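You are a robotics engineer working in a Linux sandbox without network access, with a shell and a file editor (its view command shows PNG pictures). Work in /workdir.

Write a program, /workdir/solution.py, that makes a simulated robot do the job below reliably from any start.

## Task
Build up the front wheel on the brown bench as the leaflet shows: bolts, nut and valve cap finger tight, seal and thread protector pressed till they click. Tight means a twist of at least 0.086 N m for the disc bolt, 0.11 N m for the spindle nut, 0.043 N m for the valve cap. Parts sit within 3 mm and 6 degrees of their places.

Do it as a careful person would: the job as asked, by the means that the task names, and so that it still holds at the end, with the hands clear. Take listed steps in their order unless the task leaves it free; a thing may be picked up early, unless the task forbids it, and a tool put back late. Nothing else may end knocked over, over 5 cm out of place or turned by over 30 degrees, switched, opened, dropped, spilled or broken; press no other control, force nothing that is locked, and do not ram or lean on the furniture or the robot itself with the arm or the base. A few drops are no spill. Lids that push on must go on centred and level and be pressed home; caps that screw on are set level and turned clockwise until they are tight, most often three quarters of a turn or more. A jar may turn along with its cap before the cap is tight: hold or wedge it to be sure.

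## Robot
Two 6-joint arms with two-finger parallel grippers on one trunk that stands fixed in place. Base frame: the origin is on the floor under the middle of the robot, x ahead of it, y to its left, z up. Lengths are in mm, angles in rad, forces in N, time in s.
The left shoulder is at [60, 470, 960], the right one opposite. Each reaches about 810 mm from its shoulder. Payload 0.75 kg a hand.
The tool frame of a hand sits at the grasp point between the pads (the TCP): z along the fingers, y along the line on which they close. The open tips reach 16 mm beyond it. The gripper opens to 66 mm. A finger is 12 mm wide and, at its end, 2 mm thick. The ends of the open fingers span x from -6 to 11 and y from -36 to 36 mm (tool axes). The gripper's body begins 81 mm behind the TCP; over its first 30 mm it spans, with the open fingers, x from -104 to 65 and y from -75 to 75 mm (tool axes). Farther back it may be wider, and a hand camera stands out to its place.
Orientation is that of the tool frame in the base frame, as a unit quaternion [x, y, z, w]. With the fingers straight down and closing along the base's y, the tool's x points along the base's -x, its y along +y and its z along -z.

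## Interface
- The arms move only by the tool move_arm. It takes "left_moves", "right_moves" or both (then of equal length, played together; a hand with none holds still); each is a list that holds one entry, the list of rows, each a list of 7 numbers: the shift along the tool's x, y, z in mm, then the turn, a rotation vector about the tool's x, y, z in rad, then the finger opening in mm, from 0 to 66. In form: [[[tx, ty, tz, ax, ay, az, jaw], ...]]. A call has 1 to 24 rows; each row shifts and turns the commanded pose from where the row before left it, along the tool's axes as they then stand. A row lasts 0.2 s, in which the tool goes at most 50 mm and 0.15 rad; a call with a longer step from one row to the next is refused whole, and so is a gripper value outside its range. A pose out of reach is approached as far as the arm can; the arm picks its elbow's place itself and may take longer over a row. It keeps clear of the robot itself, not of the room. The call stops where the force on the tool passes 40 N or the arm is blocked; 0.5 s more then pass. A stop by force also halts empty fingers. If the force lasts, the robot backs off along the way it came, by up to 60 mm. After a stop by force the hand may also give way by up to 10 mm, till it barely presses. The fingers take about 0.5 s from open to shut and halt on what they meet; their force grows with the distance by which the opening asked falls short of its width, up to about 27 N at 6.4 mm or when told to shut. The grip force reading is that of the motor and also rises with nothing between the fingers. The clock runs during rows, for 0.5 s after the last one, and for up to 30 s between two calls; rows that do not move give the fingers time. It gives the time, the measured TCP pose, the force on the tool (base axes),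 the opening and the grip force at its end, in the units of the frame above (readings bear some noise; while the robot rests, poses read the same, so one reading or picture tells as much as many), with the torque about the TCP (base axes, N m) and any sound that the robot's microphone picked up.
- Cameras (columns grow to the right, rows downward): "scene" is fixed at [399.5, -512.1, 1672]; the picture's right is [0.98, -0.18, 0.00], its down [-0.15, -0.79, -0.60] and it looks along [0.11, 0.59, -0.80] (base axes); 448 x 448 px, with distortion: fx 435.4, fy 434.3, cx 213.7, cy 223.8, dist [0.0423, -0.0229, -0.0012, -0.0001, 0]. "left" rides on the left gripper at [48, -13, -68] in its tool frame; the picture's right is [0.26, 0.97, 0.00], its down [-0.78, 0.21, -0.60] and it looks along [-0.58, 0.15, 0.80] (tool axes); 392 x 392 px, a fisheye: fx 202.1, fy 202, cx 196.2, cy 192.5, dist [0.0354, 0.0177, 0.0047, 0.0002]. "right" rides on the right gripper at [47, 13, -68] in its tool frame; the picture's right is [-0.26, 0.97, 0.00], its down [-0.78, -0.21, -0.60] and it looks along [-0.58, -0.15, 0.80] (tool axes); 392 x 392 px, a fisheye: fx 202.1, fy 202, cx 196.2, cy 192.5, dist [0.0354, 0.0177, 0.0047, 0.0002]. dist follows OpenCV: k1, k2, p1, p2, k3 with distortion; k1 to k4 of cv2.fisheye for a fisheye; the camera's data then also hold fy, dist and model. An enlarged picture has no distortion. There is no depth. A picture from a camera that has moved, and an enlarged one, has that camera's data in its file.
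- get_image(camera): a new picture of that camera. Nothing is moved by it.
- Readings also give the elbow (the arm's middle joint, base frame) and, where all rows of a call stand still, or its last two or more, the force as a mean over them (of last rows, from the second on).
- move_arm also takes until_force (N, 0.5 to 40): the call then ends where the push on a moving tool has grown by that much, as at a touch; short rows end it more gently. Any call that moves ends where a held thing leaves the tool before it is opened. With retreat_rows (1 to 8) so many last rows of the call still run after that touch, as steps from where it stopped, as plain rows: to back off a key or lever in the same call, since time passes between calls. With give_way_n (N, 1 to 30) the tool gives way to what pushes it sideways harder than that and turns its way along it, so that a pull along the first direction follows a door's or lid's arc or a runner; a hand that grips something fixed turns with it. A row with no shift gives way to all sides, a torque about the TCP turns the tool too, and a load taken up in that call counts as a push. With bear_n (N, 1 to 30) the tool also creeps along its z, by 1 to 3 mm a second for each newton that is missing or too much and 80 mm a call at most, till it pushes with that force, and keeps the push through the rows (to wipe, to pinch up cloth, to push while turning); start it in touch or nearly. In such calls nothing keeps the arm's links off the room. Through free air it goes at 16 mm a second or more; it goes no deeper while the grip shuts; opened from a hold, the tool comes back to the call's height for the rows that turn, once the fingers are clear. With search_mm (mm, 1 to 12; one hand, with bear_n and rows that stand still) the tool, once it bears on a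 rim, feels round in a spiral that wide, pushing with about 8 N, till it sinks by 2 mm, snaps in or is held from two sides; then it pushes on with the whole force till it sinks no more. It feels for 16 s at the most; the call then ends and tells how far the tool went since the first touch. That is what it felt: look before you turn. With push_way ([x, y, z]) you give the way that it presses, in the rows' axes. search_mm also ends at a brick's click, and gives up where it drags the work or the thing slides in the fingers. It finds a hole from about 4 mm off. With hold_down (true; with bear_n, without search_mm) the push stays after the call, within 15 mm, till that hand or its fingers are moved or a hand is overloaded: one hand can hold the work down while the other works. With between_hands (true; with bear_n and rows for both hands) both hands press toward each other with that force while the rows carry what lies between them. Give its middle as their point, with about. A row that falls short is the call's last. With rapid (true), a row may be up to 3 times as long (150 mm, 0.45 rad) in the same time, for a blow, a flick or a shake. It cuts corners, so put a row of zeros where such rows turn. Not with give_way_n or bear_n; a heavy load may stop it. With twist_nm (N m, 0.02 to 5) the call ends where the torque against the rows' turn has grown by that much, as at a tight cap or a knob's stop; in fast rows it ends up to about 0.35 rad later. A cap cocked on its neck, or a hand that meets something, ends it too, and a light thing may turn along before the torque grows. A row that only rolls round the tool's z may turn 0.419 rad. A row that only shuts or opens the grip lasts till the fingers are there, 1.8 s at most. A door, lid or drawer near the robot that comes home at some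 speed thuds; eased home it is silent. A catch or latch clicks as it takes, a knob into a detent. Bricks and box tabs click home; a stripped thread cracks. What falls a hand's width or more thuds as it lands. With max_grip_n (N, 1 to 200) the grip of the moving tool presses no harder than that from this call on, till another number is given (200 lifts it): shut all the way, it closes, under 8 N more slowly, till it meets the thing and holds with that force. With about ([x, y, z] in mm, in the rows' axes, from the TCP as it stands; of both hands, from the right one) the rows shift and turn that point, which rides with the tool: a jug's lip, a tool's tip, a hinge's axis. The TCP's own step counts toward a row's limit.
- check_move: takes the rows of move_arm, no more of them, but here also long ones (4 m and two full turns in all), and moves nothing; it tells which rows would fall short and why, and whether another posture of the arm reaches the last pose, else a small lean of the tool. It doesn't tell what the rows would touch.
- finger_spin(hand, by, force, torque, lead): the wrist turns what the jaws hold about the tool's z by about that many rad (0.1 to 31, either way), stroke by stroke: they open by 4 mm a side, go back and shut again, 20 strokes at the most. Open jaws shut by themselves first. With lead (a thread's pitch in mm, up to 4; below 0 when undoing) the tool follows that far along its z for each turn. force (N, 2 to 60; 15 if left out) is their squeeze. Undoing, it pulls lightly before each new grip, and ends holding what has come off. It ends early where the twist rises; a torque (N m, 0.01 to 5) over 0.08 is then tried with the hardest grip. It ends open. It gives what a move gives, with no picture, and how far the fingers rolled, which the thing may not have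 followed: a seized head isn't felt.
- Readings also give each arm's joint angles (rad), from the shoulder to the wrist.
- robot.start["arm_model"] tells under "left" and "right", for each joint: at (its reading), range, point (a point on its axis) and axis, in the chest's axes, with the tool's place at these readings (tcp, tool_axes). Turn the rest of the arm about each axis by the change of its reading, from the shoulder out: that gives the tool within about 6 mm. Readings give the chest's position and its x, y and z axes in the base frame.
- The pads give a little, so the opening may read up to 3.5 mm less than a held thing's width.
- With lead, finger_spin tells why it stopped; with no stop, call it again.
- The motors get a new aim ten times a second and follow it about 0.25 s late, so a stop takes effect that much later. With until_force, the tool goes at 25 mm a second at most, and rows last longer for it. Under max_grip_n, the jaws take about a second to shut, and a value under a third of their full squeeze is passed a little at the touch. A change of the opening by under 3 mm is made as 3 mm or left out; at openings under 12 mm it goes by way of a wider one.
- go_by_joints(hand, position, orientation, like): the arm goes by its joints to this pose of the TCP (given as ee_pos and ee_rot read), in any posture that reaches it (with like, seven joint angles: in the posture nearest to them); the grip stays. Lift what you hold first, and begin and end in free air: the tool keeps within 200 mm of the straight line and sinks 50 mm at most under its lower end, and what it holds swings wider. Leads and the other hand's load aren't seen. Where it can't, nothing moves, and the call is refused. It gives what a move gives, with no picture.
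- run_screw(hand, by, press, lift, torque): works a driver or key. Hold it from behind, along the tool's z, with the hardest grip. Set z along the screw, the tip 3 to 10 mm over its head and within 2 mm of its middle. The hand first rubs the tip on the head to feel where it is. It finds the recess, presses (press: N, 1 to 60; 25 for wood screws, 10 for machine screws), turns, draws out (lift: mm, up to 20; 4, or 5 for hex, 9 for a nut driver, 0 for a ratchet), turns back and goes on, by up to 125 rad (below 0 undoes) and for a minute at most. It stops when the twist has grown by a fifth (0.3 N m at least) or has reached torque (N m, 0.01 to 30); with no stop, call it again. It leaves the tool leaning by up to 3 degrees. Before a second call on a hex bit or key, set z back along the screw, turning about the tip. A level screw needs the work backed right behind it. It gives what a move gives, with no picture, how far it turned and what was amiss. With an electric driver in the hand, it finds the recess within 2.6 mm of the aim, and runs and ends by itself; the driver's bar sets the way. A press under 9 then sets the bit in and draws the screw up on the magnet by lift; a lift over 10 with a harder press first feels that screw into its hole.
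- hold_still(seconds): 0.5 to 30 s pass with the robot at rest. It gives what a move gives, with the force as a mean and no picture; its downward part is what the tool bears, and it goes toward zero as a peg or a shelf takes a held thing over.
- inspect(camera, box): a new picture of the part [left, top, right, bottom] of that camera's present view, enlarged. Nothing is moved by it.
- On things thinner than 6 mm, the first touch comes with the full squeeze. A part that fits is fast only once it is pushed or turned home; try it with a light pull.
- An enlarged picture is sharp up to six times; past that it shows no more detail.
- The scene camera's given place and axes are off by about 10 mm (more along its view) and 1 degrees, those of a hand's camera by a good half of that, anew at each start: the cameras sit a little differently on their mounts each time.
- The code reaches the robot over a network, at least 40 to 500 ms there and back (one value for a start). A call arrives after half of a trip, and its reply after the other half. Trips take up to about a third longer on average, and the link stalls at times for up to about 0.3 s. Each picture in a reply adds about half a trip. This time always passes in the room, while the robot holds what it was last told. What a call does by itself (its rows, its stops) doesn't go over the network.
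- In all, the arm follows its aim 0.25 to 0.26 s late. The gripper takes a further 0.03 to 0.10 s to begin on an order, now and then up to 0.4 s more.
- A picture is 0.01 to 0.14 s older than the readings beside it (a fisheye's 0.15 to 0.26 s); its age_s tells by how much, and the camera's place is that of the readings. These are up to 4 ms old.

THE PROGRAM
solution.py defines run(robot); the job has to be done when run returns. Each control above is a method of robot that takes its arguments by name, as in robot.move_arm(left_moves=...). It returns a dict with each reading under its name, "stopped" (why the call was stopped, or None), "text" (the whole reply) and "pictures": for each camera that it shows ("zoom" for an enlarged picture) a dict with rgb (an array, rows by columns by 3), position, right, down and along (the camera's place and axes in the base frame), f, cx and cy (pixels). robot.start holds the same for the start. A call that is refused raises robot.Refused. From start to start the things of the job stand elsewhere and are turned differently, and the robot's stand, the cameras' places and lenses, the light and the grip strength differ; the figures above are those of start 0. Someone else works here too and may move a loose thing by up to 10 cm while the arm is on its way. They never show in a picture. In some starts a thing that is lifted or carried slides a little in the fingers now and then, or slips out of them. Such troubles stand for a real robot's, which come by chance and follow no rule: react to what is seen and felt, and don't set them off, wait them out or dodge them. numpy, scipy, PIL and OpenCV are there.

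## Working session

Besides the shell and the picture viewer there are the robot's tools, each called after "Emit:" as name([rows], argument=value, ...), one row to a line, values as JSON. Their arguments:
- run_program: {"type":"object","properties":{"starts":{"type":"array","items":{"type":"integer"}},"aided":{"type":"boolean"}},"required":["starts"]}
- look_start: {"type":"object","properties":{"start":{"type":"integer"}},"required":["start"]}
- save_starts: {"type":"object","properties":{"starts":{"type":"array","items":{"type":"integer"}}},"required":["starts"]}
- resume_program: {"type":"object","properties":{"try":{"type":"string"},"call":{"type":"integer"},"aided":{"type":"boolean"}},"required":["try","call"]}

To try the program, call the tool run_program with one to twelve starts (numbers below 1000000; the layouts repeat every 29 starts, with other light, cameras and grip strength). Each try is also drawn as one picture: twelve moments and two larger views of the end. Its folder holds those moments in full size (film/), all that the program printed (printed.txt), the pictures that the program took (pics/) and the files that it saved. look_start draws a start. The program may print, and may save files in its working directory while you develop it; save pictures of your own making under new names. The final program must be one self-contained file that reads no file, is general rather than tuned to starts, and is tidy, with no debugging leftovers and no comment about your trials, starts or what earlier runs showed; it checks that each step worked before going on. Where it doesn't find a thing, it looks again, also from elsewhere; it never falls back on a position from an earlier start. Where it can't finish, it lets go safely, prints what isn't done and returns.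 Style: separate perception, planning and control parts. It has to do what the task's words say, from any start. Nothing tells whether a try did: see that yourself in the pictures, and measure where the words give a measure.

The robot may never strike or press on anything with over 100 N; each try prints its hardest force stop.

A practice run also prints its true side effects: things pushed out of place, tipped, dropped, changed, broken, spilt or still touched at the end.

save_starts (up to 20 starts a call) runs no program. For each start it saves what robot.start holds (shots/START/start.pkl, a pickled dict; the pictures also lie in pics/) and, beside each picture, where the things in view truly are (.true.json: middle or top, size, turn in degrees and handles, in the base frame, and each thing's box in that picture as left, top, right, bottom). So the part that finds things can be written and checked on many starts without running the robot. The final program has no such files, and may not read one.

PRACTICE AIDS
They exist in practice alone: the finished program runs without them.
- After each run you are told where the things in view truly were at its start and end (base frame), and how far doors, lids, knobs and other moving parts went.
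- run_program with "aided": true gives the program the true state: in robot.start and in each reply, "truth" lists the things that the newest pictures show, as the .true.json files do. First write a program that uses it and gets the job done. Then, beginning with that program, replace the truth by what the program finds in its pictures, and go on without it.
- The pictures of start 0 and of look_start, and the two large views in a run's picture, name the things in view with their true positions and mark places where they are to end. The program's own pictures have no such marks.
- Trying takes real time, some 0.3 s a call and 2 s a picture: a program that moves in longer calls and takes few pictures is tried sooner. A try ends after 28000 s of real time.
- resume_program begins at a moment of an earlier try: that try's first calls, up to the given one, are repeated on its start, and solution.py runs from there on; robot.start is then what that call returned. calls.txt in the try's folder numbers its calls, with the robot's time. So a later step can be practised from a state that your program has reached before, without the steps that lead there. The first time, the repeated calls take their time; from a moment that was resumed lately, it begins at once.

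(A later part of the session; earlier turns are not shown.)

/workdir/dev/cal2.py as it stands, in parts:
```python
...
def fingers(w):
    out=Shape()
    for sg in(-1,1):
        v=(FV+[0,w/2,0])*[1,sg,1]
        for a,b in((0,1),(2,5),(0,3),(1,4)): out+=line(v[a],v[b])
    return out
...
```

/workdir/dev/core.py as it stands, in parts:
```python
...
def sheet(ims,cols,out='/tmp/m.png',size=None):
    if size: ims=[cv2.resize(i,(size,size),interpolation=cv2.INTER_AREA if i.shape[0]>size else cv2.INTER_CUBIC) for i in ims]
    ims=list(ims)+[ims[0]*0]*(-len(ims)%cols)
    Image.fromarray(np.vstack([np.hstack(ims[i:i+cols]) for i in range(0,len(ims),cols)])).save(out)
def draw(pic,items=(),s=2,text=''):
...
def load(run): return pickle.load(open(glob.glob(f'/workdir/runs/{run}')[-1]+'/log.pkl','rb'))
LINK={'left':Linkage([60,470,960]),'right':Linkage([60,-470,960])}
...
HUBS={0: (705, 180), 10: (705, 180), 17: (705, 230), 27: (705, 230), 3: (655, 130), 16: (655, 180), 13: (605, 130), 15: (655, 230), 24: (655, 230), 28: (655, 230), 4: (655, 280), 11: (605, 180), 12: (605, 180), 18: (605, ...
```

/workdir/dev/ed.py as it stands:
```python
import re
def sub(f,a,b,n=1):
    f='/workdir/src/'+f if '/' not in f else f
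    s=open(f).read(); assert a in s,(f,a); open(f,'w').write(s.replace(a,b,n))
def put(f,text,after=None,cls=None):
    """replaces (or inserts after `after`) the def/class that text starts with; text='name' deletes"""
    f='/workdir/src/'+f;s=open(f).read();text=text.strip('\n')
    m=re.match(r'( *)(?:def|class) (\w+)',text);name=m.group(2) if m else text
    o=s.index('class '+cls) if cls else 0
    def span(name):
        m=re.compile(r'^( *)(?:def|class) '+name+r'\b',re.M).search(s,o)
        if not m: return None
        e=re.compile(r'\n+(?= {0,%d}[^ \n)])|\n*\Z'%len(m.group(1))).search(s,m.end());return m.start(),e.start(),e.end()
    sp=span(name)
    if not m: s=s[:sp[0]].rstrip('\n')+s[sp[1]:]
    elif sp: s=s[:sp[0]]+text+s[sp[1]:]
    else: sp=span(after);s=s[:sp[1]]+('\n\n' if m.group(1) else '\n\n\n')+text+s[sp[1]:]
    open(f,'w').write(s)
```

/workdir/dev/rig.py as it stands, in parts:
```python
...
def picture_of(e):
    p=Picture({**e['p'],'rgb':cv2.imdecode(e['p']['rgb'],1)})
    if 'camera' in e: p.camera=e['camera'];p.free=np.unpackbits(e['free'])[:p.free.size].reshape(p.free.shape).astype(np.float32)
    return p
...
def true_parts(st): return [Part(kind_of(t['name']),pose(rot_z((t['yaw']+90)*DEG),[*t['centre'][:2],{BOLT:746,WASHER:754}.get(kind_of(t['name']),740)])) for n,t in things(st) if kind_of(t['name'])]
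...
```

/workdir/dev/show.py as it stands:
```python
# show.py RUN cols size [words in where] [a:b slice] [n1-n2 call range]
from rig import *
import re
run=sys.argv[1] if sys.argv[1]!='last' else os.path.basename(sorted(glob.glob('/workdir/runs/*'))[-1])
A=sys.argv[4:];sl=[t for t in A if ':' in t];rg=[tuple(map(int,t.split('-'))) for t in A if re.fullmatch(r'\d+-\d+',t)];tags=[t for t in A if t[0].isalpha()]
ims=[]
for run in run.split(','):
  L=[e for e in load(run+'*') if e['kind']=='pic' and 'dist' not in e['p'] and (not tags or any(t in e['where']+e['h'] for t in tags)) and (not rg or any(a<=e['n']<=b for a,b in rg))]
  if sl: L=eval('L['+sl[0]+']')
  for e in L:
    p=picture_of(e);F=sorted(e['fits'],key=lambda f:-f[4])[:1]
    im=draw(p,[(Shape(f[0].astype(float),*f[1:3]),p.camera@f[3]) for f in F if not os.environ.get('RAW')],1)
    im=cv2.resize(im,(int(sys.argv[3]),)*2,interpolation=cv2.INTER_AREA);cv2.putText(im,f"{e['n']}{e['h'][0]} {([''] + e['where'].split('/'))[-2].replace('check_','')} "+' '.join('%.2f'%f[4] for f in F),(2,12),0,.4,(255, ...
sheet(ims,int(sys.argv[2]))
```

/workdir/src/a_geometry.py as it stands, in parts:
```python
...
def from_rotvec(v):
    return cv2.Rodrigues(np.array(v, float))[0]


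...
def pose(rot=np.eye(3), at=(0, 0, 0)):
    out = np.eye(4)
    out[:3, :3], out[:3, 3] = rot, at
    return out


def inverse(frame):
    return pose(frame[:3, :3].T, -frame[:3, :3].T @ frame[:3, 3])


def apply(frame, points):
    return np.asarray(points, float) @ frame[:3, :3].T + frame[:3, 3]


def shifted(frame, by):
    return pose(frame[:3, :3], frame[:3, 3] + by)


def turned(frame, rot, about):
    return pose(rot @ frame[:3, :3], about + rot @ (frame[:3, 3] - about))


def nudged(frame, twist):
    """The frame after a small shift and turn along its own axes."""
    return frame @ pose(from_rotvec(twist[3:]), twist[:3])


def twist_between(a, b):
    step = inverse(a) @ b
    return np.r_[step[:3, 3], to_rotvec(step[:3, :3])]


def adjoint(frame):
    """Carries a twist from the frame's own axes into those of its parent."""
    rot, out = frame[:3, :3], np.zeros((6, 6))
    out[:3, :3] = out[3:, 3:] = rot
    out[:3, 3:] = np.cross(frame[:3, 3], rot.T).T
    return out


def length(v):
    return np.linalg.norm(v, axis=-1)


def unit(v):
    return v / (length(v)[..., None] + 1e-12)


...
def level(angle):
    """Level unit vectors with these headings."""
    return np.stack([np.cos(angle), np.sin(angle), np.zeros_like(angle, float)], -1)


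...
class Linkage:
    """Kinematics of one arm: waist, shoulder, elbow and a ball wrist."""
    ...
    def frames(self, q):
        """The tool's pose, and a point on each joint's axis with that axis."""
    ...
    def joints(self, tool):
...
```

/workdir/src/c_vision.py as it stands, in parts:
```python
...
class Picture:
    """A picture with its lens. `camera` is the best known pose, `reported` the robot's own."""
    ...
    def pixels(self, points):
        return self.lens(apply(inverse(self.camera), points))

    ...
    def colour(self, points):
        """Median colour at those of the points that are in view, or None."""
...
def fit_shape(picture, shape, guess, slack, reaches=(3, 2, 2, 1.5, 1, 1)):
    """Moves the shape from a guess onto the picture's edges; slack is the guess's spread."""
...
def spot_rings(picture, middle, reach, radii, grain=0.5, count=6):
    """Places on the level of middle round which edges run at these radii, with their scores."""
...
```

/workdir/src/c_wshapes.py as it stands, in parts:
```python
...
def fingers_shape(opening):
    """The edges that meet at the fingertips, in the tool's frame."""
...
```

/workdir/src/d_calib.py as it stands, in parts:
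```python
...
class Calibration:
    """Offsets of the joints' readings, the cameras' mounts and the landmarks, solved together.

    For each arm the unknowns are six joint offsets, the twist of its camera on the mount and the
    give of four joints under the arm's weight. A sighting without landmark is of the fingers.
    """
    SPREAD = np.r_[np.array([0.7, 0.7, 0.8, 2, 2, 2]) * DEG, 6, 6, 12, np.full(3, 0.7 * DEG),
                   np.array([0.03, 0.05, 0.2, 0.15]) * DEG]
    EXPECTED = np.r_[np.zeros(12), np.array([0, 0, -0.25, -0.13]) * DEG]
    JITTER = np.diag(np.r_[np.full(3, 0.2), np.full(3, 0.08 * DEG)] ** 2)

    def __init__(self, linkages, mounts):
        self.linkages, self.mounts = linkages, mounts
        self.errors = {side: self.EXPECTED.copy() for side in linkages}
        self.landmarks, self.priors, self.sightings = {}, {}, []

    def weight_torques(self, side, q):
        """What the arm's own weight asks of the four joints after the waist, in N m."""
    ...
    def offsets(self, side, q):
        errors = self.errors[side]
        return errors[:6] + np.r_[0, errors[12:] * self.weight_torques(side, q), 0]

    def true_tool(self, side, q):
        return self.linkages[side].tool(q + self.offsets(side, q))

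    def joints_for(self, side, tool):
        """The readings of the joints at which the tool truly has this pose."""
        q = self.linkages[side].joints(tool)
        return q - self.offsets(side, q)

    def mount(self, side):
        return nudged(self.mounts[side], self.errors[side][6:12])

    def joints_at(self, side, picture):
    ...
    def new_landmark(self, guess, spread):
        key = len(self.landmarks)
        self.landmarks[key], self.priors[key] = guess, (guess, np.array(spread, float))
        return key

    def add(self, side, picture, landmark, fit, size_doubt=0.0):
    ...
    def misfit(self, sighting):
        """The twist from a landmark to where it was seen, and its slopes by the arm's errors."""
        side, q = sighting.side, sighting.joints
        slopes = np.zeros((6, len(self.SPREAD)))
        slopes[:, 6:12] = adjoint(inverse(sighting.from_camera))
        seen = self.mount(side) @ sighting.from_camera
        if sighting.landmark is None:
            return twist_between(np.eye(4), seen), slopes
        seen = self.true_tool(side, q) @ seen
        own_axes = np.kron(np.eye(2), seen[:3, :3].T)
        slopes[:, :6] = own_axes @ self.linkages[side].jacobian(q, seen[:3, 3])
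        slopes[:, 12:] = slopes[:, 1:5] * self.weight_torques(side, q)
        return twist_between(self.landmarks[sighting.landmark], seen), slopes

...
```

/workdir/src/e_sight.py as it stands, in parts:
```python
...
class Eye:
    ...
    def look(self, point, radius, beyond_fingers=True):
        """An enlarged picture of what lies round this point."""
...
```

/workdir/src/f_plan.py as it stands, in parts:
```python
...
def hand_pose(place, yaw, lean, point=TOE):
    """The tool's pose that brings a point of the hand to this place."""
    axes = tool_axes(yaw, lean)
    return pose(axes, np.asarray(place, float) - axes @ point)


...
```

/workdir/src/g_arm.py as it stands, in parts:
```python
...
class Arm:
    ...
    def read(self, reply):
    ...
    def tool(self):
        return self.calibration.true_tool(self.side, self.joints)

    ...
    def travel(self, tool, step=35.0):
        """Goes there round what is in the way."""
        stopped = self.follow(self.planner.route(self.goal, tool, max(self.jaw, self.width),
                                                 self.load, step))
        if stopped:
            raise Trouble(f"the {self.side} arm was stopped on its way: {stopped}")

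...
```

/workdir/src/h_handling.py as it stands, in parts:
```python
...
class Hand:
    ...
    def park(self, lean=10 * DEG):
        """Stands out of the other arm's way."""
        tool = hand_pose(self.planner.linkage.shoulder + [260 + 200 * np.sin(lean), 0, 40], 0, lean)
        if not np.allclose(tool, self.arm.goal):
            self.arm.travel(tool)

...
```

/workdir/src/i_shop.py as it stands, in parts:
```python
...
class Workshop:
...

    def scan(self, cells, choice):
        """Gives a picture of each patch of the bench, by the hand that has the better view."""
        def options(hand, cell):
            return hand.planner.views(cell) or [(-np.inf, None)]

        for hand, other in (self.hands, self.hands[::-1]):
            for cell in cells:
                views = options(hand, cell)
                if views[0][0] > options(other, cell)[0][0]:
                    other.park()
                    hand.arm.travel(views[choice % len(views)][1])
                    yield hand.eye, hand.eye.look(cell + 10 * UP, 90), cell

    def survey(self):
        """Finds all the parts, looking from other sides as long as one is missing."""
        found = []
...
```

Emit:
run_program(starts=[0,2,6,9], aided=true)

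```text
start 0: the program ran to its end; ended at 317 s after 247 calls; force stops 0; side effects: none; picture: runs/040_start0/film.png
truly, at the start (base frame, mm): long distance tube middle [605.0, -216.0, 770.0], turned 5.0 degrees; ball bearing middle [557.0, -161.0, 746.0], turned -123.0 degrees; brake disc middle [609.0, 601.0, 758.0], turned -96.0 degrees; short collar middle [415.0, -240.0, 751.0], turned -30.0 degrees; spindle washer middle [407.0, -109.0, 755.0], turned -89.0 degrees; dust seal middle [467.0, -157.0, 744.0], turned 0.0 degrees; disc bolt middle [477.0, -286.0, 758.0], turned -83.0 degrees; disc bolt middle [516.0, -282.0, 758.0], turned -83.0 degrees; disc bolt middle [556.0, -277.0, 758.0], turned -83.0 degrees; disc bolt middle [596.0, -273.0, 758.0], turned -83.0 degrees; spindle nut middle [413.0, -48.0, 745.0], turned -99.0 degrees; thread protector middle [409.0, 464.0, 748.0], turned -111.0 degrees; valve cap middle [412.0, -11.0, 748.0], turned -55.0 degrees; washer peg middle [407.0, -109.0, 749.0], turned -89.0 degrees; bolt block middle [536.0, -280.0, 750.0], turned -83.0 degrees; red lead middle [479.0, -450.0, 743.0]
truly, at the end (base frame, mm): brake disc middle [609.0, 601.0, 758.0], turned -96.0 degrees; short collar middle [415.0, -240.0, 751.0], turned -30.0 degrees; spindle washer middle [407.0, -109.0, 755.0], turned -89.0 degrees; dust seal middle [467.0, -157.0, 744.0], turned 0.0 degrees; disc bolt middle [477.0, -286.0, 758.0], turned -83.0 degrees; disc bolt middle [516.0, -282.0, 758.0], turned -83.0 degrees; disc bolt middle [556.0, -277.0, 758.0], turned -83.0 degrees; disc bolt middle [596.0, -273.0, 758.0], turned -83.0 degrees; spindle nut middle [413.0, -48.0, 745.0], turned -99.0 degrees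; thread protector middle [409.0, 464.0, 748.0], turned -111.0 degrees; valve cap middle [412.0, -11.0, 748.0], turned -55.0 degrees; bolt block middle [536.0, -280.0, 750.0], turned -83.0 degrees; washer peg middle [407.0, -109.0, 749.0], turned -89.0 degrees; red lead middle [479.0, -450.0, 743.0]; disc rest middle [609.0, 601.0, 748.0], turned -6.0 degrees; bench wheel middle [705.0, 180.0, 826.0], turned -90.0 degrees
[84 136s] [-1.2   4.45 -0.08] 0.19 [0.39 0.43 0.26 0.12 0.16 0.23] [0.3  0.21 0.15 0.07 0.09 0.11] 20
[246 315s] 12 bea2 was5 nut5 pro6 cap2 col2 tub3 sea2 bol3 bol4 bol2 bol3 [604.7  604.31 758.31] -95
[247 317s] CHECKPOINT survey
[247 317s] end; cpu 23

start 2: the program ran to its end; ended at 286 s after 248 calls; force stops 0; side effects: none; picture: runs/040_start2/film.png
truly, at the start (base frame, mm): long distance tube middle [300.0, -192.0, 770.0], turned 108.0 degrees; ball bearing middle [597.0, -174.0, 746.0], turned 109.0 degrees; brake disc middle [554.0, 683.0, 758.0], turned -77.0 degrees; short collar middle [284.0, -24.0, 751.0], turned 137.0 degrees; spindle washer middle [339.0, -70.0, 755.0], turned -85.0 degrees; dust seal middle [325.0, -130.0, 744.0], turned -17.0 degrees; disc bolt middle [357.0, -196.0, 758.0], turned -105.0 degrees; disc bolt middle [396.0, -206.0, 758.0], turned -105.0 degrees; disc bolt middle [435.0, -217.0, 758.0], turned -105.0 degrees; disc bolt middle [473.0, -227.0, 758.0], turned -105.0 degrees; spindle nut middle [455.0, -94.0, 745.0], turned -76.0 degrees; valve cap middle [321.0, 26.0, 748.0], turned -86.0 degrees; washer peg middle [339.0, -70.0, 749.0], turned -85.0 degrees; bolt block middle [415.0, -211.0, 750.0], turned -105.0 degrees; red lead middle [379.0, -400.0, 743.0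]; red plug middle [476.0, -378.0, 746.0], turned -90.0 degrees
truly, at the end (base frame, mm): long distance tube middle [300.0, -192.0, 770.0], turned 108.0 degrees; ball bearing middle [597.0, -174.0, 746.0], turned 109.0 degrees; brake disc middle [554.0, 683.0, 758.0], turned -77.0 degrees; short collar middle [284.0, -24.0, 751.0], turned 137.0 degrees; spindle washer middle [339.0, -70.0, 755.0], turned -85.0 degrees; dust seal middle [325.0, -130.0, 744.0], turned -17.0 degrees; disc bolt middle [357.0, -196.0, 758.0], turned -105.0 degrees; disc bolt middle [396.0, -206.0, 758.0], turned -105.0 degrees; disc bolt middle [435.0, -217.0, 758.0], turned -105.0 degrees; disc bolt middle [473.0, -227.0, 758.0], turned -105.0 degrees; spindle nut middle [455.0, -94.0, 745.0], turned -76.0 degrees; valve cap middle [321.0, 26.0, 748.0], turned -86.0 degrees; bolt block middle [415.0, -211.0, 750.0], turned -105.0 degrees; washer peg middle [339.0, -70.0, 749.0], turned -85.0 degrees; red plug middle [476.0, -378.0, 746.0], turned -90.0 degrees; bench wheel middle [605.0, 230.0, 826.0], turned -90.0 degrees
[87 132s] [1.34 6.48 0.51] 0.52 [0.22 0.33 0.35 0.15 0.11 0.14] [0.45 0.51 0.5  0.06 0.04 0.04] 20
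[248 285s] 
  File "/workdir/dev/rig.py", line 57, in run
    try: f(Proxy(robot))
         ~^^^^^^^^^^^^^^
  File "solution.py", line 8, in run
    say(len(shop.parts),*[p.kind.name.split()[-1][:3]+'%.0f'%min(length(p.place-t.place) for t in TP if t.kind is p.kind) for p in shop.parts],shop.disc[:3,3],round(heading(shop.disc[:3,0])/DEG-90))
                                                             ~~~^^^^^^^^^^^^^^^^^^^^^^^^^^^^^^^^^^^^^^^^^^^^^^^^^^^^^^^^^
ValueError: min() iterable argument is empty

[248 285s] end; cpu 24

start 6: the program ran to its end; ended at 728 s after 550 calls; force stops 0; side effects: none; picture: runs/040_start6/film.png
truly, at the start (base frame, mm): long distance tube middle [470.0, -223.0, 770.0], turned 148.0 degrees; ball bearing middle [420.0, -159.0, 746.0], turned 71.0 degrees; brake disc middle [352.0, 667.0, 758.0], turned -84.0 degrees; short collar middle [620.0, -208.0, 751.0], turned -56.0 degrees; spindle washer middle [260.0, -59.0, 755.0], turned -85.0 degrees; dust seal middle [405.0, -87.0, 744.0], turned 180.0 degrees; disc bolt middle [255.0, -227.0, 758.0], turned -88.0 degrees; disc bolt middle [295.0, -226.0, 758.0], turned -88.0 degrees; disc bolt middle [335.0, -225.0, 758.0], turned -88.0 degrees; disc bolt middle [375.0, -224.0, 758.0], turned -88.0 degrees; spindle nut middle [355.0, -68.0, 745.0], turned -102.0 degrees; thread protector middle [273.0, 350.0, 748.0], turned -121.0 degrees; valve cap middle [265.0, 175.0, 748.0], turned -121.0 degrees; bolt block middle [315.0, -225.0, 750.0], turned -88.0 degrees; washer peg middle [260.0, -59.0, 749.0], turned -85.0 degrees; red plug middle [426.0, -378.0, 746.0], turned -90.0 degrees
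truly, at the end (base frame, mm): long distance tube middle [470.0, -223.0, 770.0], turned 148.0 degrees; ball bearing middle [420.0, -159.0, 746.0], turned 71.0 degrees; brake disc middle [352.0, 667.0, 758.0], turned -84.0 degrees; short collar middle [620.0, -208.0, 751.0], turned -56.0 degrees; spindle washer middle [260.0, -59.0, 755.0], turned -85.0 degrees; dust seal middle [405.0, -87.0, 744.0], turned 180.0 degrees; disc bolt middle [255.0, -227.0, 758.0], turned -88.0 degrees; disc bolt middle [295.0, -226.0, 758.0], turned -88.0 degrees; disc bolt middle [335.0, -225.0, 758.0], turned -88.0 degrees; disc bolt middle [375.0, -224.0, 758.0], turned -88.0 degrees; spindle nut middle [355.0, -68.0, 745.0], turned -102.0 degrees; thread protector middle [273.0, 350.0, 748.0], turned -121.0 degrees; valve cap middle [265.0, 175.0, 748.0], turned -121.0 degrees; bolt block middle [315.0, -225.0, 750.0], turned -88.0 degrees; red plug middle [426.0, -378.0, 746.0], turned -90.0 degrees; disc rest middle [352.0, 667.0, 748.0], turned 6.0 degrees
[86 148s] [ 0.74 -5.55 -0.  ] -0.72 [0.81 0.77 0.59 0.25 0.28 0.13] [0.15 0.67 0.43 0.06 0.06 0.05] 20
[549 726s] 11 bea2 was2 nut5 pro2 tub9 cap3 sea7 bol5 col10 bol6 bol5 [355.9  663.86 761.04] -84
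[550 728s] CHECKPOINT survey
[550 728s] end; cpu 43

start 9: the program ran to its end; ended at 707 s after 512 calls; force stops 0; side effects: none; picture: runs/040_start9/film.png
truly, at the start (base frame, mm): long distance tube middle [574.0, -144.0, 770.0], turned -12.0 degrees; ball bearing middle [516.0, -49.0, 746.0], turned -40.0 degrees; brake disc middle [486.0, 771.0, 758.0], turned -107.0 degrees; short collar middle [557.0, -104.0, 751.0], turned -161.0 degrees; spindle washer middle [414.0, -20.0, 755.0], turned -63.0 degrees; dust seal middle [312.0, -1.0, 744.0], turned -100.0 degrees; disc bolt middle [321.0, -86.0, 758.0], turned -106.0 degrees; disc bolt middle [360.0, -97.0, 758.0], turned -106.0 degrees; disc bolt middle [398.0, -109.0, 758.0], turned -106.0 degrees; disc bolt middle [437.0, -120.0, 758.0], turned -106.0 degrees; spindle nut middle [369.0, 206.0, 745.0], turned -85.0 degrees; valve cap middle [295.0, 196.0, 748.0], turned -93.0 degrees; bolt block middle [379.0, -103.0, 750.0], turned -106.0 degrees; washer peg middle [414.0, -20.0, 749.0], turned -63.0 degrees; red lead middle [379.0, -300.0, 743.0]; bench wheel middle [605.0, 330.0, 826.0], turned -90.0 degrees
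truly, at the end (base frame, mm): long distance tube middle [574.0, -144.0, 770.0], turned -12.0 degrees; ball bearing middle [516.0, -49.0, 746.0], turned -40.0 degrees; brake disc middle [486.0, 771.0, 758.0], turned -107.0 degrees; short collar middle [557.0, -104.0, 751.0], turned -161.0 degrees; spindle washer middle [414.0, -20.0, 755.0], turned -63.0 degrees; dust seal middle [312.0, -1.0, 744.0], turned -100.0 degrees; disc bolt middle [321.0, -86.0, 758.0], turned -106.0 degrees; disc bolt middle [360.0, -97.0, 758.0], turned -106.0 degrees; disc bolt middle [398.0, -109.0, 758.0], turned -106.0 degrees; disc bolt middle [437.0, -120.0, 758.0], turned -106.0 degrees; spindle nut middle [369.0, 206.0, 745.0], turned -85.0 degrees; valve cap middle [295.0, 196.0, 748.0], turned -93.0 degrees; washer peg middle [414.0, -20.0, 749.0], turned -63.0 degrees; red plug middle [476.0, -278.0, 746.0], turned -90.0 degrees; bolt block middle [379.0, -103.0, 750.0], turned -106.0 degrees; red plug middle [476.0, -324.0, 746.0], turned -90.0 degrees
[90 151s] [1.73 7.93 0.18] 0.28 [0.32 0.39 0.49 0.07 0.11 0.1 ] [0.2  0.28 0.26 0.05 0.04 0.05] 19
[512 707s] 
  File "/workdir/dev/rig.py", line 57, in run
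    try: f(Proxy(robot))
         ~^^^^^^^^^^^^^^
  File "solution.py", line 8, in run
    say(len(shop.parts),*[p.kind.name.split()[-1][:3]+'%.0f'%min(length(p.place-t.place) for t in TP if t.kind is p.kind) for p in shop.parts],shop.disc[:3,3],round(heading(shop.disc[:3,0])/DEG-90))
                                                             ~~~^^^^^^^^^^^^^^^^^^^^^^^^^^^^^^^^^^^^^^^^^^^^^^^^^^^^^^^^^
ValueError: min() iterable argument is empty

[512 707s] end; cpu 41
```

```bash
cd /workdir/dev; cat > cal3.py <<'E'
from rig import *
from scipy.optimize import least_squares
def data(run,h='left'):
    L=load(run);S=[];mv=[]
    for e in L:
        if e['kind']=='move' and e.get('h')==h: mv.append(e)
        if e['kind']=='pic' and e['h']==h and 'calibrate' in e['where'] and e['fits'][0][4]>.7:
            p=picture_of(e);f=fit_shape(p,HUB_SHAPE,p.camera@e['fits'][0][3],[10,10,10,.3,.3,.3])
            q=LINK[h].joints(p.reported@inverse(CAMERA_MOUNTS[h]));S.append((q,f,mv[-1]['aim']-mv[-1]['q'],mv[-1]['q']-mv[-2]['q']))
    return S
c=Calibration(LINK,CAMERA_MOUNTS)
for st in (0,2,6,9):
    S=data(f'040_start{st}');W=[np.linalg.cholesky(np.linalg.inv(np.linalg.inv(s[1].information)+c.JITTER)).T for s in S]
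    def res(x,mode,raw=False):
        out=[];e=x[22:]
        for (q,f,d,_),w in zip(S,W):
            tq=np.r_[0,c.weight_torques('left',q),0];dq=x[:6]+np.r_[0,x[12:16],0]*tq;M=f.from_camera;lk=Linkage(SHOULDERS['left'])
            T=lk.tool(q);t6=-T[2,1]
            if mode=='gain': dq=dq+e*q*.02
            if mode=='sin': dq=dq+e*np.cos(q)*.02
            if mode=='back': dq=dq+e*np.tanh(d/.002)*.01
            if mode=='gsign': dq=dq+e*np.tanh(np.r_[tq[:5],t6*.3]/.05)*.01
            if mode=='t6': dq[5]+=e[0]*t6*.02
            if mode=='link': lk.UPPER=lk.UPPER+[e[0],e[1],e[2]];lk.FOREARM=300+e[3];lk.HAND=199.8+e[4]
            if mode=='focal': M=pose(M[:3,:3],M[:3,3]*[1+.01*e[1],1+.01*e[2],1+.01*e[0]])
            T=lk.tool(q+dq)
            if mode=='tilt': T=turned(T,from_rotvec([e[0]*.01,e[1]*.01,0]),lk.shoulder)
            r=twist_between(nudged(pose(at=[*HUBS[st],865]),x[16:22]),T@nudged(CAMERA_MOUNTS['left'],x[6:12])@M);out.append(r if raw else w@r)
        if raw: return np.array(out)
        return np.r_[np.concatenate(out),(x[:16]-c.EXPECTED)/c.SPREAD,x[16:22]/[.1,.1,.3,.001,.001,.001],e]
    print(st)
    for mode in ('','gain','sin','back','gsign','t6','link','focal','tilt'):
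        r=least_squares(res,np.zeros(28),args=(mode,));print('  ',mode,round(2*r.cost),r.x[22:] if mode else (r.x[:6]/DEG,r.x[6:9],r.x[12:16]/DEG),res(r.x,mode,1).std(0)/[1,1,1,DEG,DEG,DEG])
E
python3 cal3.py
```

```text
0
    68 (array([-0.74,  0.6 , -0.63,  2.02,  0.55,  2.58]), array([-0.15, -0.74,  6.9 ]), array([-0.02,  0.04, -0.02,  0.05])) [0.32 0.26 0.3  0.15 0.16 0.15]
   gain 42 [-0.09 -0.03  0.05 -0.13 -0.05 -0.03] [0.19 0.16 0.21 0.15 0.16 0.17]
   sin 45 [-0.17  0.04 -0.13  0.03  0.02 -0.03] [0.18 0.21 0.23 0.16 0.16 0.16]
   back 57 [-0.04 -0.05  0.02 -0.07  0.    0.07] [0.28 0.3  0.23 0.14 0.15 0.16]
   gsign 59 [ 0.    0.26 -0.36 -0.01  0.18  0.28] [0.27 0.23 0.27 0.15 0.15 0.18]
   t6 68 [0.17 0.   0.   0.   0.   0.  ] [0.32 0.26 0.3  0.15 0.16 0.15]
   link 52 [ 0.32 -0.1   0.72  0.85  0.06  0.  ] [0.24 0.25 0.27 0.16 0.17 0.15]
   focal 53 [-0.03  0.41  0.07  0.    0.    0.  ] [0.25 0.27 0.27 0.14 0.15 0.16]
   tilt 63 [0.37 0.45 0.   0.   0.   0.  ] [0.33 0.27 0.26 0.11 0.17 0.15]
2
    120 (array([ 0.52,  0.26, -0.79, -1.1 ,  1.39, -3.78]), array([-0.81,  3.48, 20.67]), array([-0.02,  0.04,  0.15, -0.07])) [0.16 0.47 0.35 0.14 0.13 0.08]
   gain 73 [-0.12 -0.08 -0.03 -0.21 -0.1  -0.02] [0.2  0.26 0.29 0.1  0.12 0.08]
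   sin 84 [-0.15 -0.07 -0.05 -0.    0.07 -0.05] [0.21 0.36 0.3  0.14 0.14 0.08]
   back 92 [ 0.01  0.05 -0.07 -0.03 -0.14  0.09] [0.22 0.32 0.31 0.13 0.15 0.1 ]
   gsign 113 [-0.    0.2  -0.47  0.02  0.08 -0.28] [0.21 0.42 0.36 0.13 0.13 0.09]
   t6 119 [-0.17  0.    0.    0.    0.    0.  ] [0.16 0.46 0.35 0.14 0.13 0.08]
   link 93 [ 0.29 -0.44  0.85  0.76  0.07  0.  ] [0.18 0.34 0.31 0.15 0.12 0.07]
   focal 83 [0.43 0.78 0.6  0.   0.   0.  ] [0.18 0.24 0.34 0.12 0.11 0.11]
   tilt 85 [-0.37  1.    0.    0.    0.    0.  ] [0.17 0.47 0.24 0.07 0.08 0.06]
6
    278 (array([ 1.51, -0.63,  1.  , -4.13, -0.62,  1.16]), array([ -2.5 ,   2.56, -11.02]), array([ 0.03, -0.15,  0.2 ,  0.15])) [0.86 1.09 0.56 0.3  0.33 0.14]
   gain 164 [ 0.04 -0.13 -0.22 -0.38  0.03 -0.03] [0.83 0.93 0.72 0.26 0.35 0.2 ]
   sin 174 [ 0.01 -0.33  0.14 -0.17 -0.14 -0.06] [0.83 0.77 0.63 0.31 0.34 0.11]
   back 268 [ 0.04 -0.    0.04  0.07  0.07 -0.17] [0.86 1.05 0.54 0.32 0.33 0.12]
   gsign 249 [ 0.   -0.39  0.59  0.29  0.08  1.09] [0.81 1.12 0.55 0.32 0.32 0.17]
   t6 271 [1.71 0.   0.   0.   0.   0.  ] [0.82 1.11 0.55 0.31 0.33 0.13]
   link 102 [-0.47 -0.86 -2.51 -1.64 -0.14  0.  ] [0.69 0.94 0.57 0.26 0.28 0.13]
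   focal 259 [-0.61 -0.27 -1.    0.    0.    0.  ] [0.86 0.94 0.59 0.29 0.33 0.14]
   tilt 238 [0.09 1.23 0.   0.   0.   0.  ] [0.83 1.1  0.7  0.23 0.36 0.15]
9
    163 (array([-2.54,  0.17, -0.07,  6.63, -0.33, -0.9 ]), array([-1.21, -2.35,  5.11]), array([-0.  , -0.04,  0.  , -0.03])) [0.37 0.38 0.32 0.05 0.09 0.09]
   gain 146 [ 0.01 -0.19 -0.07 -0.06 -0.07  0.1 ] [0.35 0.35 0.31 0.05 0.1  0.13]
   sin 152 [-0.19  0.38  0.03  0.   -0.    0.1 ] [0.32 0.32 0.29 0.07 0.09 0.09]
   back 143 [ 0.01 -0.27 -0.09 -0.09 -0.05 -0.06] [0.38 0.34 0.34 0.07 0.11 0.09]
   gsign 160 [ 0.    0.1  -0.03  0.07 -0.04  0.53] [0.37 0.4  0.33 0.05 0.09 0.06]
   t6 162 [0.71 0.   0.   0.   0.   0.  ] [0.37 0.39 0.33 0.05 0.09 0.07]
   link 148 [-0.1  -0.57 -0.56  0.98  0.06  0.  ] [0.4  0.33 0.34 0.05 0.07 0.08]
   focal 157 [0.67 0.08 0.18 0.   0.   0.  ] [0.33 0.35 0.31 0.05 0.1  0.09]
   tilt 121 [0.95 0.43 0.   0.   0.   0.  ] [0.38 0.35 0.24 0.04 0.08 0.07]
```

```bash
cd /workdir/dev; python3 - <<'E'
s=open('cal3.py').read()
s=s.replace("out=[];e=x[22:]","out=[];E=dict(zip(mode.split(),x[22:].reshape(-1,6)))")
import re
s=re.sub(r"if mode=='(\w+)': ",r"if (e:=E.get('\1')) is not None: ",s)
s=s.replace(".001],e]",".001],x[22:]]")
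s=s.replace("            if (e:=E.get('tilt'))","""            if (e:=E.get('skew')) is not None:
                _,P,A=lk.frames(q+dq)
                for j in(5,4,3,2,1): T=turned(T,from_rotvec(.005*e[j]*(unit(np.cross(A[j],A[j-1])) if j!=2 else unit(P[2]-P[1]))),P[j])
            if (e:=E.get('tilt'))""")
s=s[:s.index("    for mode in")]+"""    for mode in ('link tilt','link tilt focal','link tilt gain','link tilt back','link tilt gsign','link tilt skew'):
        r=least_squares(res,np.zeros(22+6*len(mode.split())),args=(mode,),max_nfev=8);print('  ',mode[5:],round(2*r.cost),r.x[22:30] if mode=='link tilt' else r.x[34:],res(r.x,mode,1).std(0)/[1,1,1,DEG,DEG,DEG],r.x[12:16]/DEG)
"""
open('cal4.py','w').write(s)
E
python3 cal4.py
```

```text
0
   tilt 41 [ 0.22 -0.13  1.03  0.94  0.06  0.    0.53  0.85] [0.25 0.24 0.21 0.08 0.17 0.15] [-0.01  0.01 -0.17 -0.04]
   tilt focal 30 [0.24 0.3  0.24 0.   0.   0.  ] [0.15 0.15 0.17 0.09 0.16 0.14] [-0.01  0.01 -0.16 -0.08]
   tilt gain 29 [-0.12 -0.12 -0.05 -0.07 -0.06 -0.05] [0.16 0.15 0.17 0.09 0.15 0.16] [-0.    0.   -0.28 -0.05]
   tilt back 37 [-0.01 -0.01  0.01 -0.03 -0.02  0.04] [0.23 0.24 0.2  0.09 0.16 0.15] [-0.01 -0.01 -0.23 -0.05]
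   tilt gsign 37 [-0.   -0.22 -0.25 -0.08  0.06  0.36] [0.23 0.18 0.2  0.09 0.16 0.15] [-0.01  0.04 -0.11 -0.11]
   tilt skew 39 [-0.    0.21 -0.05 -0.08  0.    0.14] [0.27 0.22 0.21 0.08 0.17 0.16] [-0.01  0.01 -0.17 -0.04]
2
   tilt 39 [ 0.19 -0.5   1.49  0.71  0.08  0.   -0.13  1.69] [0.12 0.27 0.18 0.04 0.06 0.07] [-0.01 -0.01 -0.13 -0.17]
   tilt focal 30 [0.3  0.49 0.11 0.   0.   0.  ] [0.1  0.19 0.15 0.05 0.05 0.06] [-0.01 -0.01 -0.04 -0.08]
   tilt gain 30 [-0.14 -0.05 -0.05 -0.07 -0.05 -0.02] [0.11 0.22 0.17 0.05 0.05 0.05] [-0.01 -0.01 -0.11 -0.05]
   tilt back 32 [ 0.01  0.03 -0.03  0.   -0.07  0.01] [0.15 0.22 0.16 0.04 0.07 0.06] [-0.01 -0.01 -0.07 -0.13]
   tilt gsign 37 [ 0.   -0.45 -0.28 -0.06  0.01  0.23] [0.12 0.26 0.18 0.04 0.07 0.07] [-0.02 -0.01 -0.09 -0.22]
   tilt skew 32 [ 0.   -0.15  0.32 -0.07  0.   -0.24] [0.12 0.2  0.14 0.04 0.06 0.07] [-0.01 -0.01 -0.13 -0.17]
6
   tilt 82 [-0.48 -1.04 -2.36 -1.58 -0.13 -0.   -0.33  0.62] [0.69 0.95 0.65 0.23 0.28 0.13] [-0.    0.03 -0.02 -0.06]
   tilt focal 76 [-0.25 -0.18 -0.51  0.    0.    0.  ] [0.67 0.86 0.61 0.22 0.28 0.13] [-0.01  0.03 -0.01 -0.1 ]
   tilt gain 70 [ 0.07 -0.    0.1  -0.09  0.07  0.  ] [0.68 0.86 0.66 0.21 0.28 0.14] [ 0.02  0.03 -0.03  0.06]
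   tilt back 68 [-0.06  0.    0.1  -0.01 -0.02  0.12] [0.67 0.96 0.64 0.2  0.28 0.14] [ 0.01  0.02 -0.   -0.17]
   tilt gsign 73 [-0.   -0.23 -0.16  0.12 -0.09  0.37] [0.69 0.88 0.62 0.22 0.28 0.13] [ 0.    0.02 -0.19  0.06]
   tilt skew 68 [ 0.   -0.69  0.09  0.48  0.07 -0.08] [0.69 0.86 0.65 0.22 0.27 0.13] [-0.    0.02 -0.03 -0.03]
9
   tilt 113 [-0.07 -0.42 -0.42  0.78  0.05  0.    0.88  0.26] [0.39 0.31 0.24 0.04 0.06 0.06] [ 0.02  0.01 -0.19 -0.13]
   tilt focal 101 [0.88 0.1  0.62 0.   0.   0.  ] [0.4  0.28 0.25 0.06 0.05 0.06] [ 0.03 -0.02 -0.18 -0.09]
   tilt gain 106 [-0.01 -0.05 -0.1   0.   -0.11  0.06] [0.37 0.29 0.22 0.05 0.07 0.08] [ 0.01  0.   -0.28 -0.18]
   tilt back 94 [ 0.01 -0.08 -0.11 -0.08 -0.05 -0.01] [0.37 0.27 0.25 0.07 0.07 0.07] [ 0.01  0.04 -0.2  -0.09]
   tilt gsign 109 [ 0.   -0.16 -0.19  0.14 -0.04  0.53] [0.37 0.33 0.22 0.04 0.06 0.05] [ 0.02  0.02 -0.3  -0.04]
   tilt skew 98 [-0.    0.38  0.14 -1.12 -1.12 -1.01] [0.44 0.25 0.25 0.05 0.09 0.05] [ 0.02  0.01 -0.16 -0.11]
```

```bash
cd /workdir/dev; python3 - <<'E'
from ed import *
f='d_calib.py'
sub(f,'''    For each arm the unknowns are six joint offsets, the twist of its camera on the mount and the
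    give of four joints under the arm's weight. A sighting without landmark is of the fingers.
''','''    For each arm the unknowns are six joint offsets, the twist of its camera on the mount, the
    give of four joints under the arm's weight, four errors of length and two tilts of its foot.
    A sighting without a landmark is one of the fingers.
''')
sub(f,'''np.array([0.7, 0.7, 0.8, 2, 2, 2]) * DEG''','''np.array([0.8, 0.7, 0.8, 3, 2, 3]) * DEG''')
sub(f,'''0.2, 0.15]) * DEG]''','''0.15, 0.1]) * DEG, 1.5, 1.5, 1, 1, np.full(2, 0.5 * DEG)]''')
sub(f,'''np.array([0, 0, -0.25, -0.13]) * DEG]''','''np.array([0, 0, -0.18, -0.11]) * DEG, np.zeros(6)]''')
sub(f,'errors[12:] * self','errors[12:16] * self')
put(f,'''
    def length_axes(self, side, q):
        """The ways in which the four errors of length shift the tool."""
        _, points, axes = self.linkages[side].frames(q)
        return np.vstack([unit(np.diff(points[1:4], axis=0)), axes[1], UP])

    def foot(self, side):
        tilt = from_rotvec([*self.errors[side][20:], 0])
        return turned(np.eye(4), tilt, self.linkages[side].shoulder)
''',after='offsets')
put(f,'''
    def true_tool(self, side, q):
        q = q + self.offsets(side, q)
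        shift = self.errors[side][16:20] @ self.length_axes(side, q)
        return self.foot(side) @ shifted(self.linkages[side].tool(q), shift)
''')
put(f,'''
    def joints_for(self, side, tool):
        """The readings of the joints at which the tool truly has this pose."""
        linkage, tool = self.linkages[side], inverse(self.foot(side)) @ tool
        shift = self.errors[side][16:20] @ self.length_axes(side, linkage.joints(tool))
        q = linkage.joints(shifted(tool, -shift))
        return q - self.offsets(side, q)
''')
sub(f,'''        slopes[:, 12:] = slopes[:, 1:5] * self.weight_torques(side, q)
''','''        slopes[:, 12:16] = slopes[:, 1:5] * self.weight_torques(side, q)
        slopes[:3, 16:20] = (self.length_axes(side, q) @ seen[:3, :3]).T
        slopes[:, 20:] = adjoint(inverse(shifted(seen, -self.linkages[side].shoulder)))[:, 3:5]
''')
E
cat > cal5.py <<'E'
from rig import *
for st in (0,2,6,9):
    c=Calibration(LINK,CAMERA_MOUNTS);k=c.new_landmark(pose(at=[*HUBS[st],865.]),[30,30,.3,1e-3,1e-3,.1]);hs=['right','left']
    for e in load(f'040_start{st}'):
        if e['kind']!='pic': continue
        if e['h']=='x': c.add(hs.pop(0),picture_of(e),None,Fit(None,e['fits'][0][3],np.diag([100,100,30,1e5,1e5,1e5]),1,1));print(round(e['fits'][0][4],2),end=' ')
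        if 'calibrate' in e['where'] and e['fits'][0][4]>.7:
            p=picture_of(e);c.add(e['h'],p,k,fit_shape(p,HUB_SHAPE,p.camera@e['fits'][0][3],[10,10,10,.05,.05,.05]),.004)
    print(st,c.landmarks[k][:3,3]-[*HUBS[st],865],*[np.std([c.misfit(s)[0]/[1,1,1,DEG,DEG,DEG] for s in c.sightings if s.landmark is not None and s.side==h],0) for h in LINK])
    for h in LINK: e=c.errors[h];print('  ',e[:6]/DEG,e[16:20],e[20:]/DEG)
    T=hand_pose([600,200,880],0,.6);print(twist_between(T,c.true_tool('left',c.joints_for('left',T)))[:3])
E
python3 cal5.py; python3 - <<'E'
from rig import *
ims=[]
for st,K in((6,BOLT),(9,BOLT),(9,COLLAR)):
    TP=[t for t in true_parts(st) if t.kind is K];n=0
    for e in load(f'040_start{st}'):
        if e['kind']=='pic' and e['where'].endswith('scan/look') and any(length((t.place-e['at'])[:2])<70 for t in TP) and n<2: n+=1;ims.append(picture_of(e).rgb)
sheet(ims,6,size=250)
E
```

```text
0.72 0.77 0 [ 0.78  5.07 -0.05] [0.35 0.41 0.32 0.09 0.17 0.22] [0.33 0.18 0.16 0.08 0.1  0.1 ]
   [-0.44 -0.6   0.19  2.05  0.67  3.66] [1.13 1.   0.4  0.71] [0.3  0.36]
   [ 0.41 -0.03 -0.63 -0.66 -0.01 -1.33] [ 0.71  1.09  0.5  -0.08] [0.12 0.05]
[ 0.01 -0.    0.  ]
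0.83 0.59 Traceback (most recent call last):
  File "/workdir/dev/cal5.py", line 6, in <module>
    if e['h']=='x': c.add(hs.pop(0),picture_of(e),None,Fit(None,e['fits'][0][3],np.diag([100,100,30,1e5,1e5,1e5]),1,1));print(round(e['fits'][0][4],2),end=' ')
                          ~~~~~~^^^
IndexError: pop from empty list
```

View /tmp/m.png

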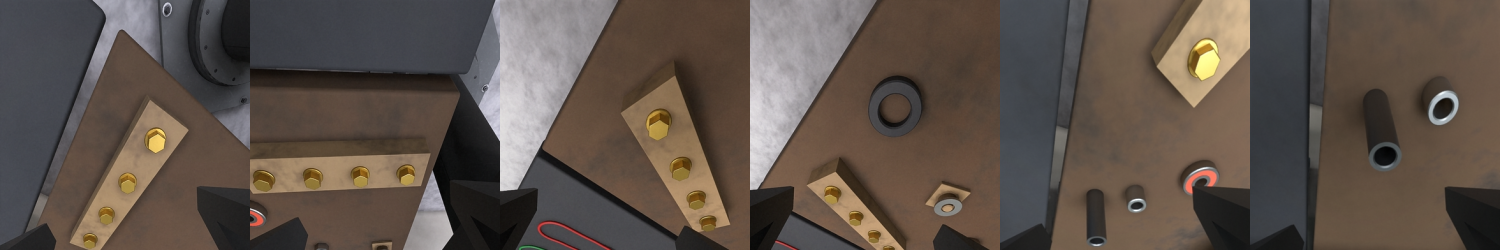

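```bash
cd /workdir/dev; sed -i "s/if e\['h'\]=='x':/if e['h']=='x' and e['fits'][0][4]>=.6:/" cal5.py; python3 cal5.py | grep -v '^\[' | tail -9; cat > det3.py <<'E'
from rig import *
for run in sys.argv[1:]:
    st=int(run.split('start')[1]);TP=true_parts(st);L=[e for e in load(run) if e['kind']=='pic'];R={}
    for i,e in enumerate(L):
        if e['where'].endswith('scan/look'):
            for t in TP:
                if length((t.place-e['at'])[:2])<75:
                    p=picture_of(e);S=KIT[t.kind];sp=spot_rings(p,np.r_[e['at'][:2],t.top[2]],72,S.rings,.6,S.count+2);top,sc=min(sp,key=lambda s:length(s[0]-t.top))
                    own,b=(p.colour(top+r*level(np.arange(24)*15*DEG)) for r in (S.patch,27))
                    F=[x['fits'][0][4] for x in takewhile(lambda x:'scan' not in x['where'],L[i+1:]) if x['fits'] and len(x['fits'][0][0])==len(t.kind.shape.edges) and length(x['at']-t.middle)<15]
                    R.setdefault(t,[]).append((max(F+[0]),f"n{e['n']} d{length(top-t.top):.0f} sc{sc:.2f} {-np.diff(np.log((own+8)/(b+8))) if own is not None and b is not None else None} f{max(F+[0]):.2f}"))
    for t in TP:
        if max([r[0] for r in R.get(t,[])]+[0])<.62: print(st,t.kind.name,*[r[1] for r in R.get(t,[])][:4],sep=' | ')
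E
python3 det3.py 040_start{0,2,6,9};python3 show.py 040_start2,040_start6 6 250 check_fingers/x
```

```text
0.83 0.62 2 [-0.49  3.78  0.11] [0.15 0.19 0.24 0.07 0.05 0.05] [0.47 0.22 0.24 0.06 0.04 0.03]
   [ 0.92 -0.47 -0.38 -1.08  1.46 -3.63] [-0.1  -0.19 -0.21 -0.9 ] [-0.25  0.61]
   [-0.66 -0.4  -0.39  2.98 -0.58 -2.46] [-1.03 -0.31  0.23 -0.38] [0.27 0.16]
0.84 0.76 6 [ 1.19 -6.28  0.06] [0.8  0.82 0.73 0.24 0.29 0.12] [0.21 0.56 0.33 0.06 0.1  0.05]
   [ 1.14 -0.27 -0.3  -4.05 -0.58  0.79] [ 0.39  0.7  -1.56 -0.48] [-0.26  0.12]
   [-0.22  0.27  0.05 -1.57  1.8  -1.36] [ 0.4  -0.75  1.51 -0.14] [-0.26 -0.48]
0.79 0.77 9 [2.75 9.55 0.08] [0.32 0.29 0.29 0.11 0.08 0.08] [0.21 0.33 0.28 0.04 0.02 0.04]
   [-1.58 -0.55  0.11  6.61 -0.3  -0.33] [-0.3   1.84 -0.19 -1.23] [ 0.51 -0.2 ]
   [-0.76 -0.29  0.06  3.59 -1.91  1.71] [ 0.47 -0.21 -0.13  0.39] [ 0.23 -0.08]
6 | disc bolt
9 | ball bearing
9 | washer
```

View /tmp/m.png

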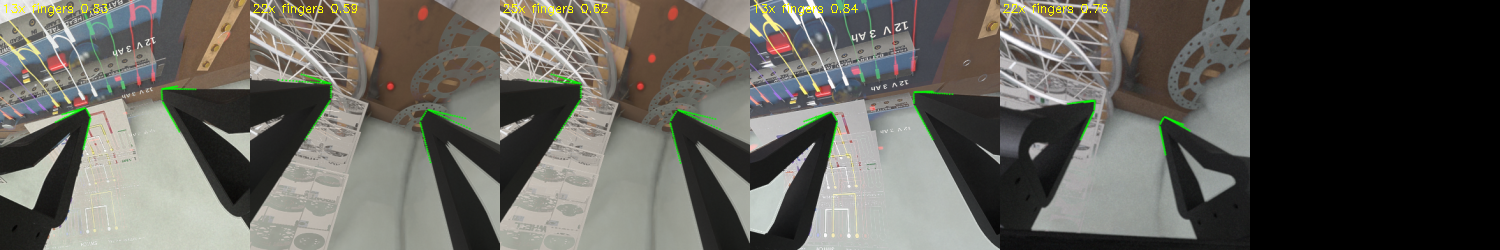

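```bash
cd /workdir/dev; python3 - <<'E'
from ed import *
put('i_shop.py','''
    def scan(self, cells, choice):
        """Gives a picture of each patch of the bench, by the hand that has the better view."""
        plan = [(cell, *max(((hand, hand.planner.views(cell)) for hand in self.hands),
                            key=lambda option: [merit for merit, _ in option[1]])) for cell in cells]
        for cell, hand, views in sorted(plan, key=lambda item: item[1].arm.side):
            if views:
                self.use(hand).arm.travel(views[choice % len(views)][1])
                yield hand.eye, hand.eye.look(cell + 10 * UP, 90), cell

    def use(self, hand):
        """Gives the hand, with the other one out of its way."""
        (self.right if hand is self.left else self.left).park()
        return hand
''')
from rig import *
ims=[]
for run,n in (('040_start2',25),('040_start6',22),('040_start2',13)):
    e=[e for e in load(run) if e['kind']=='pic' and e['h']=='x' and e['n']==n][0];p=picture_of(e);f=e['fits'][0]
    im=draw(Picture({**p.data,'rgb':(255*(p.rgb/255)**.5).astype(np.uint8)}),[(fingers_shape(66),p.camera@f[3])],4)
    for sg in(-1,1):
        u=(4*p.pixels(apply(p.camera@f[3],[4,sg*36,0]))).astype(int).clip(250,1568-250);ims.append(im[u[1]-250:u[1]+250,u[0]-250:u[0]+250])
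sheet(ims[::2]+ims[1::2],3,size=420)
E
```

```text
(no output)
```

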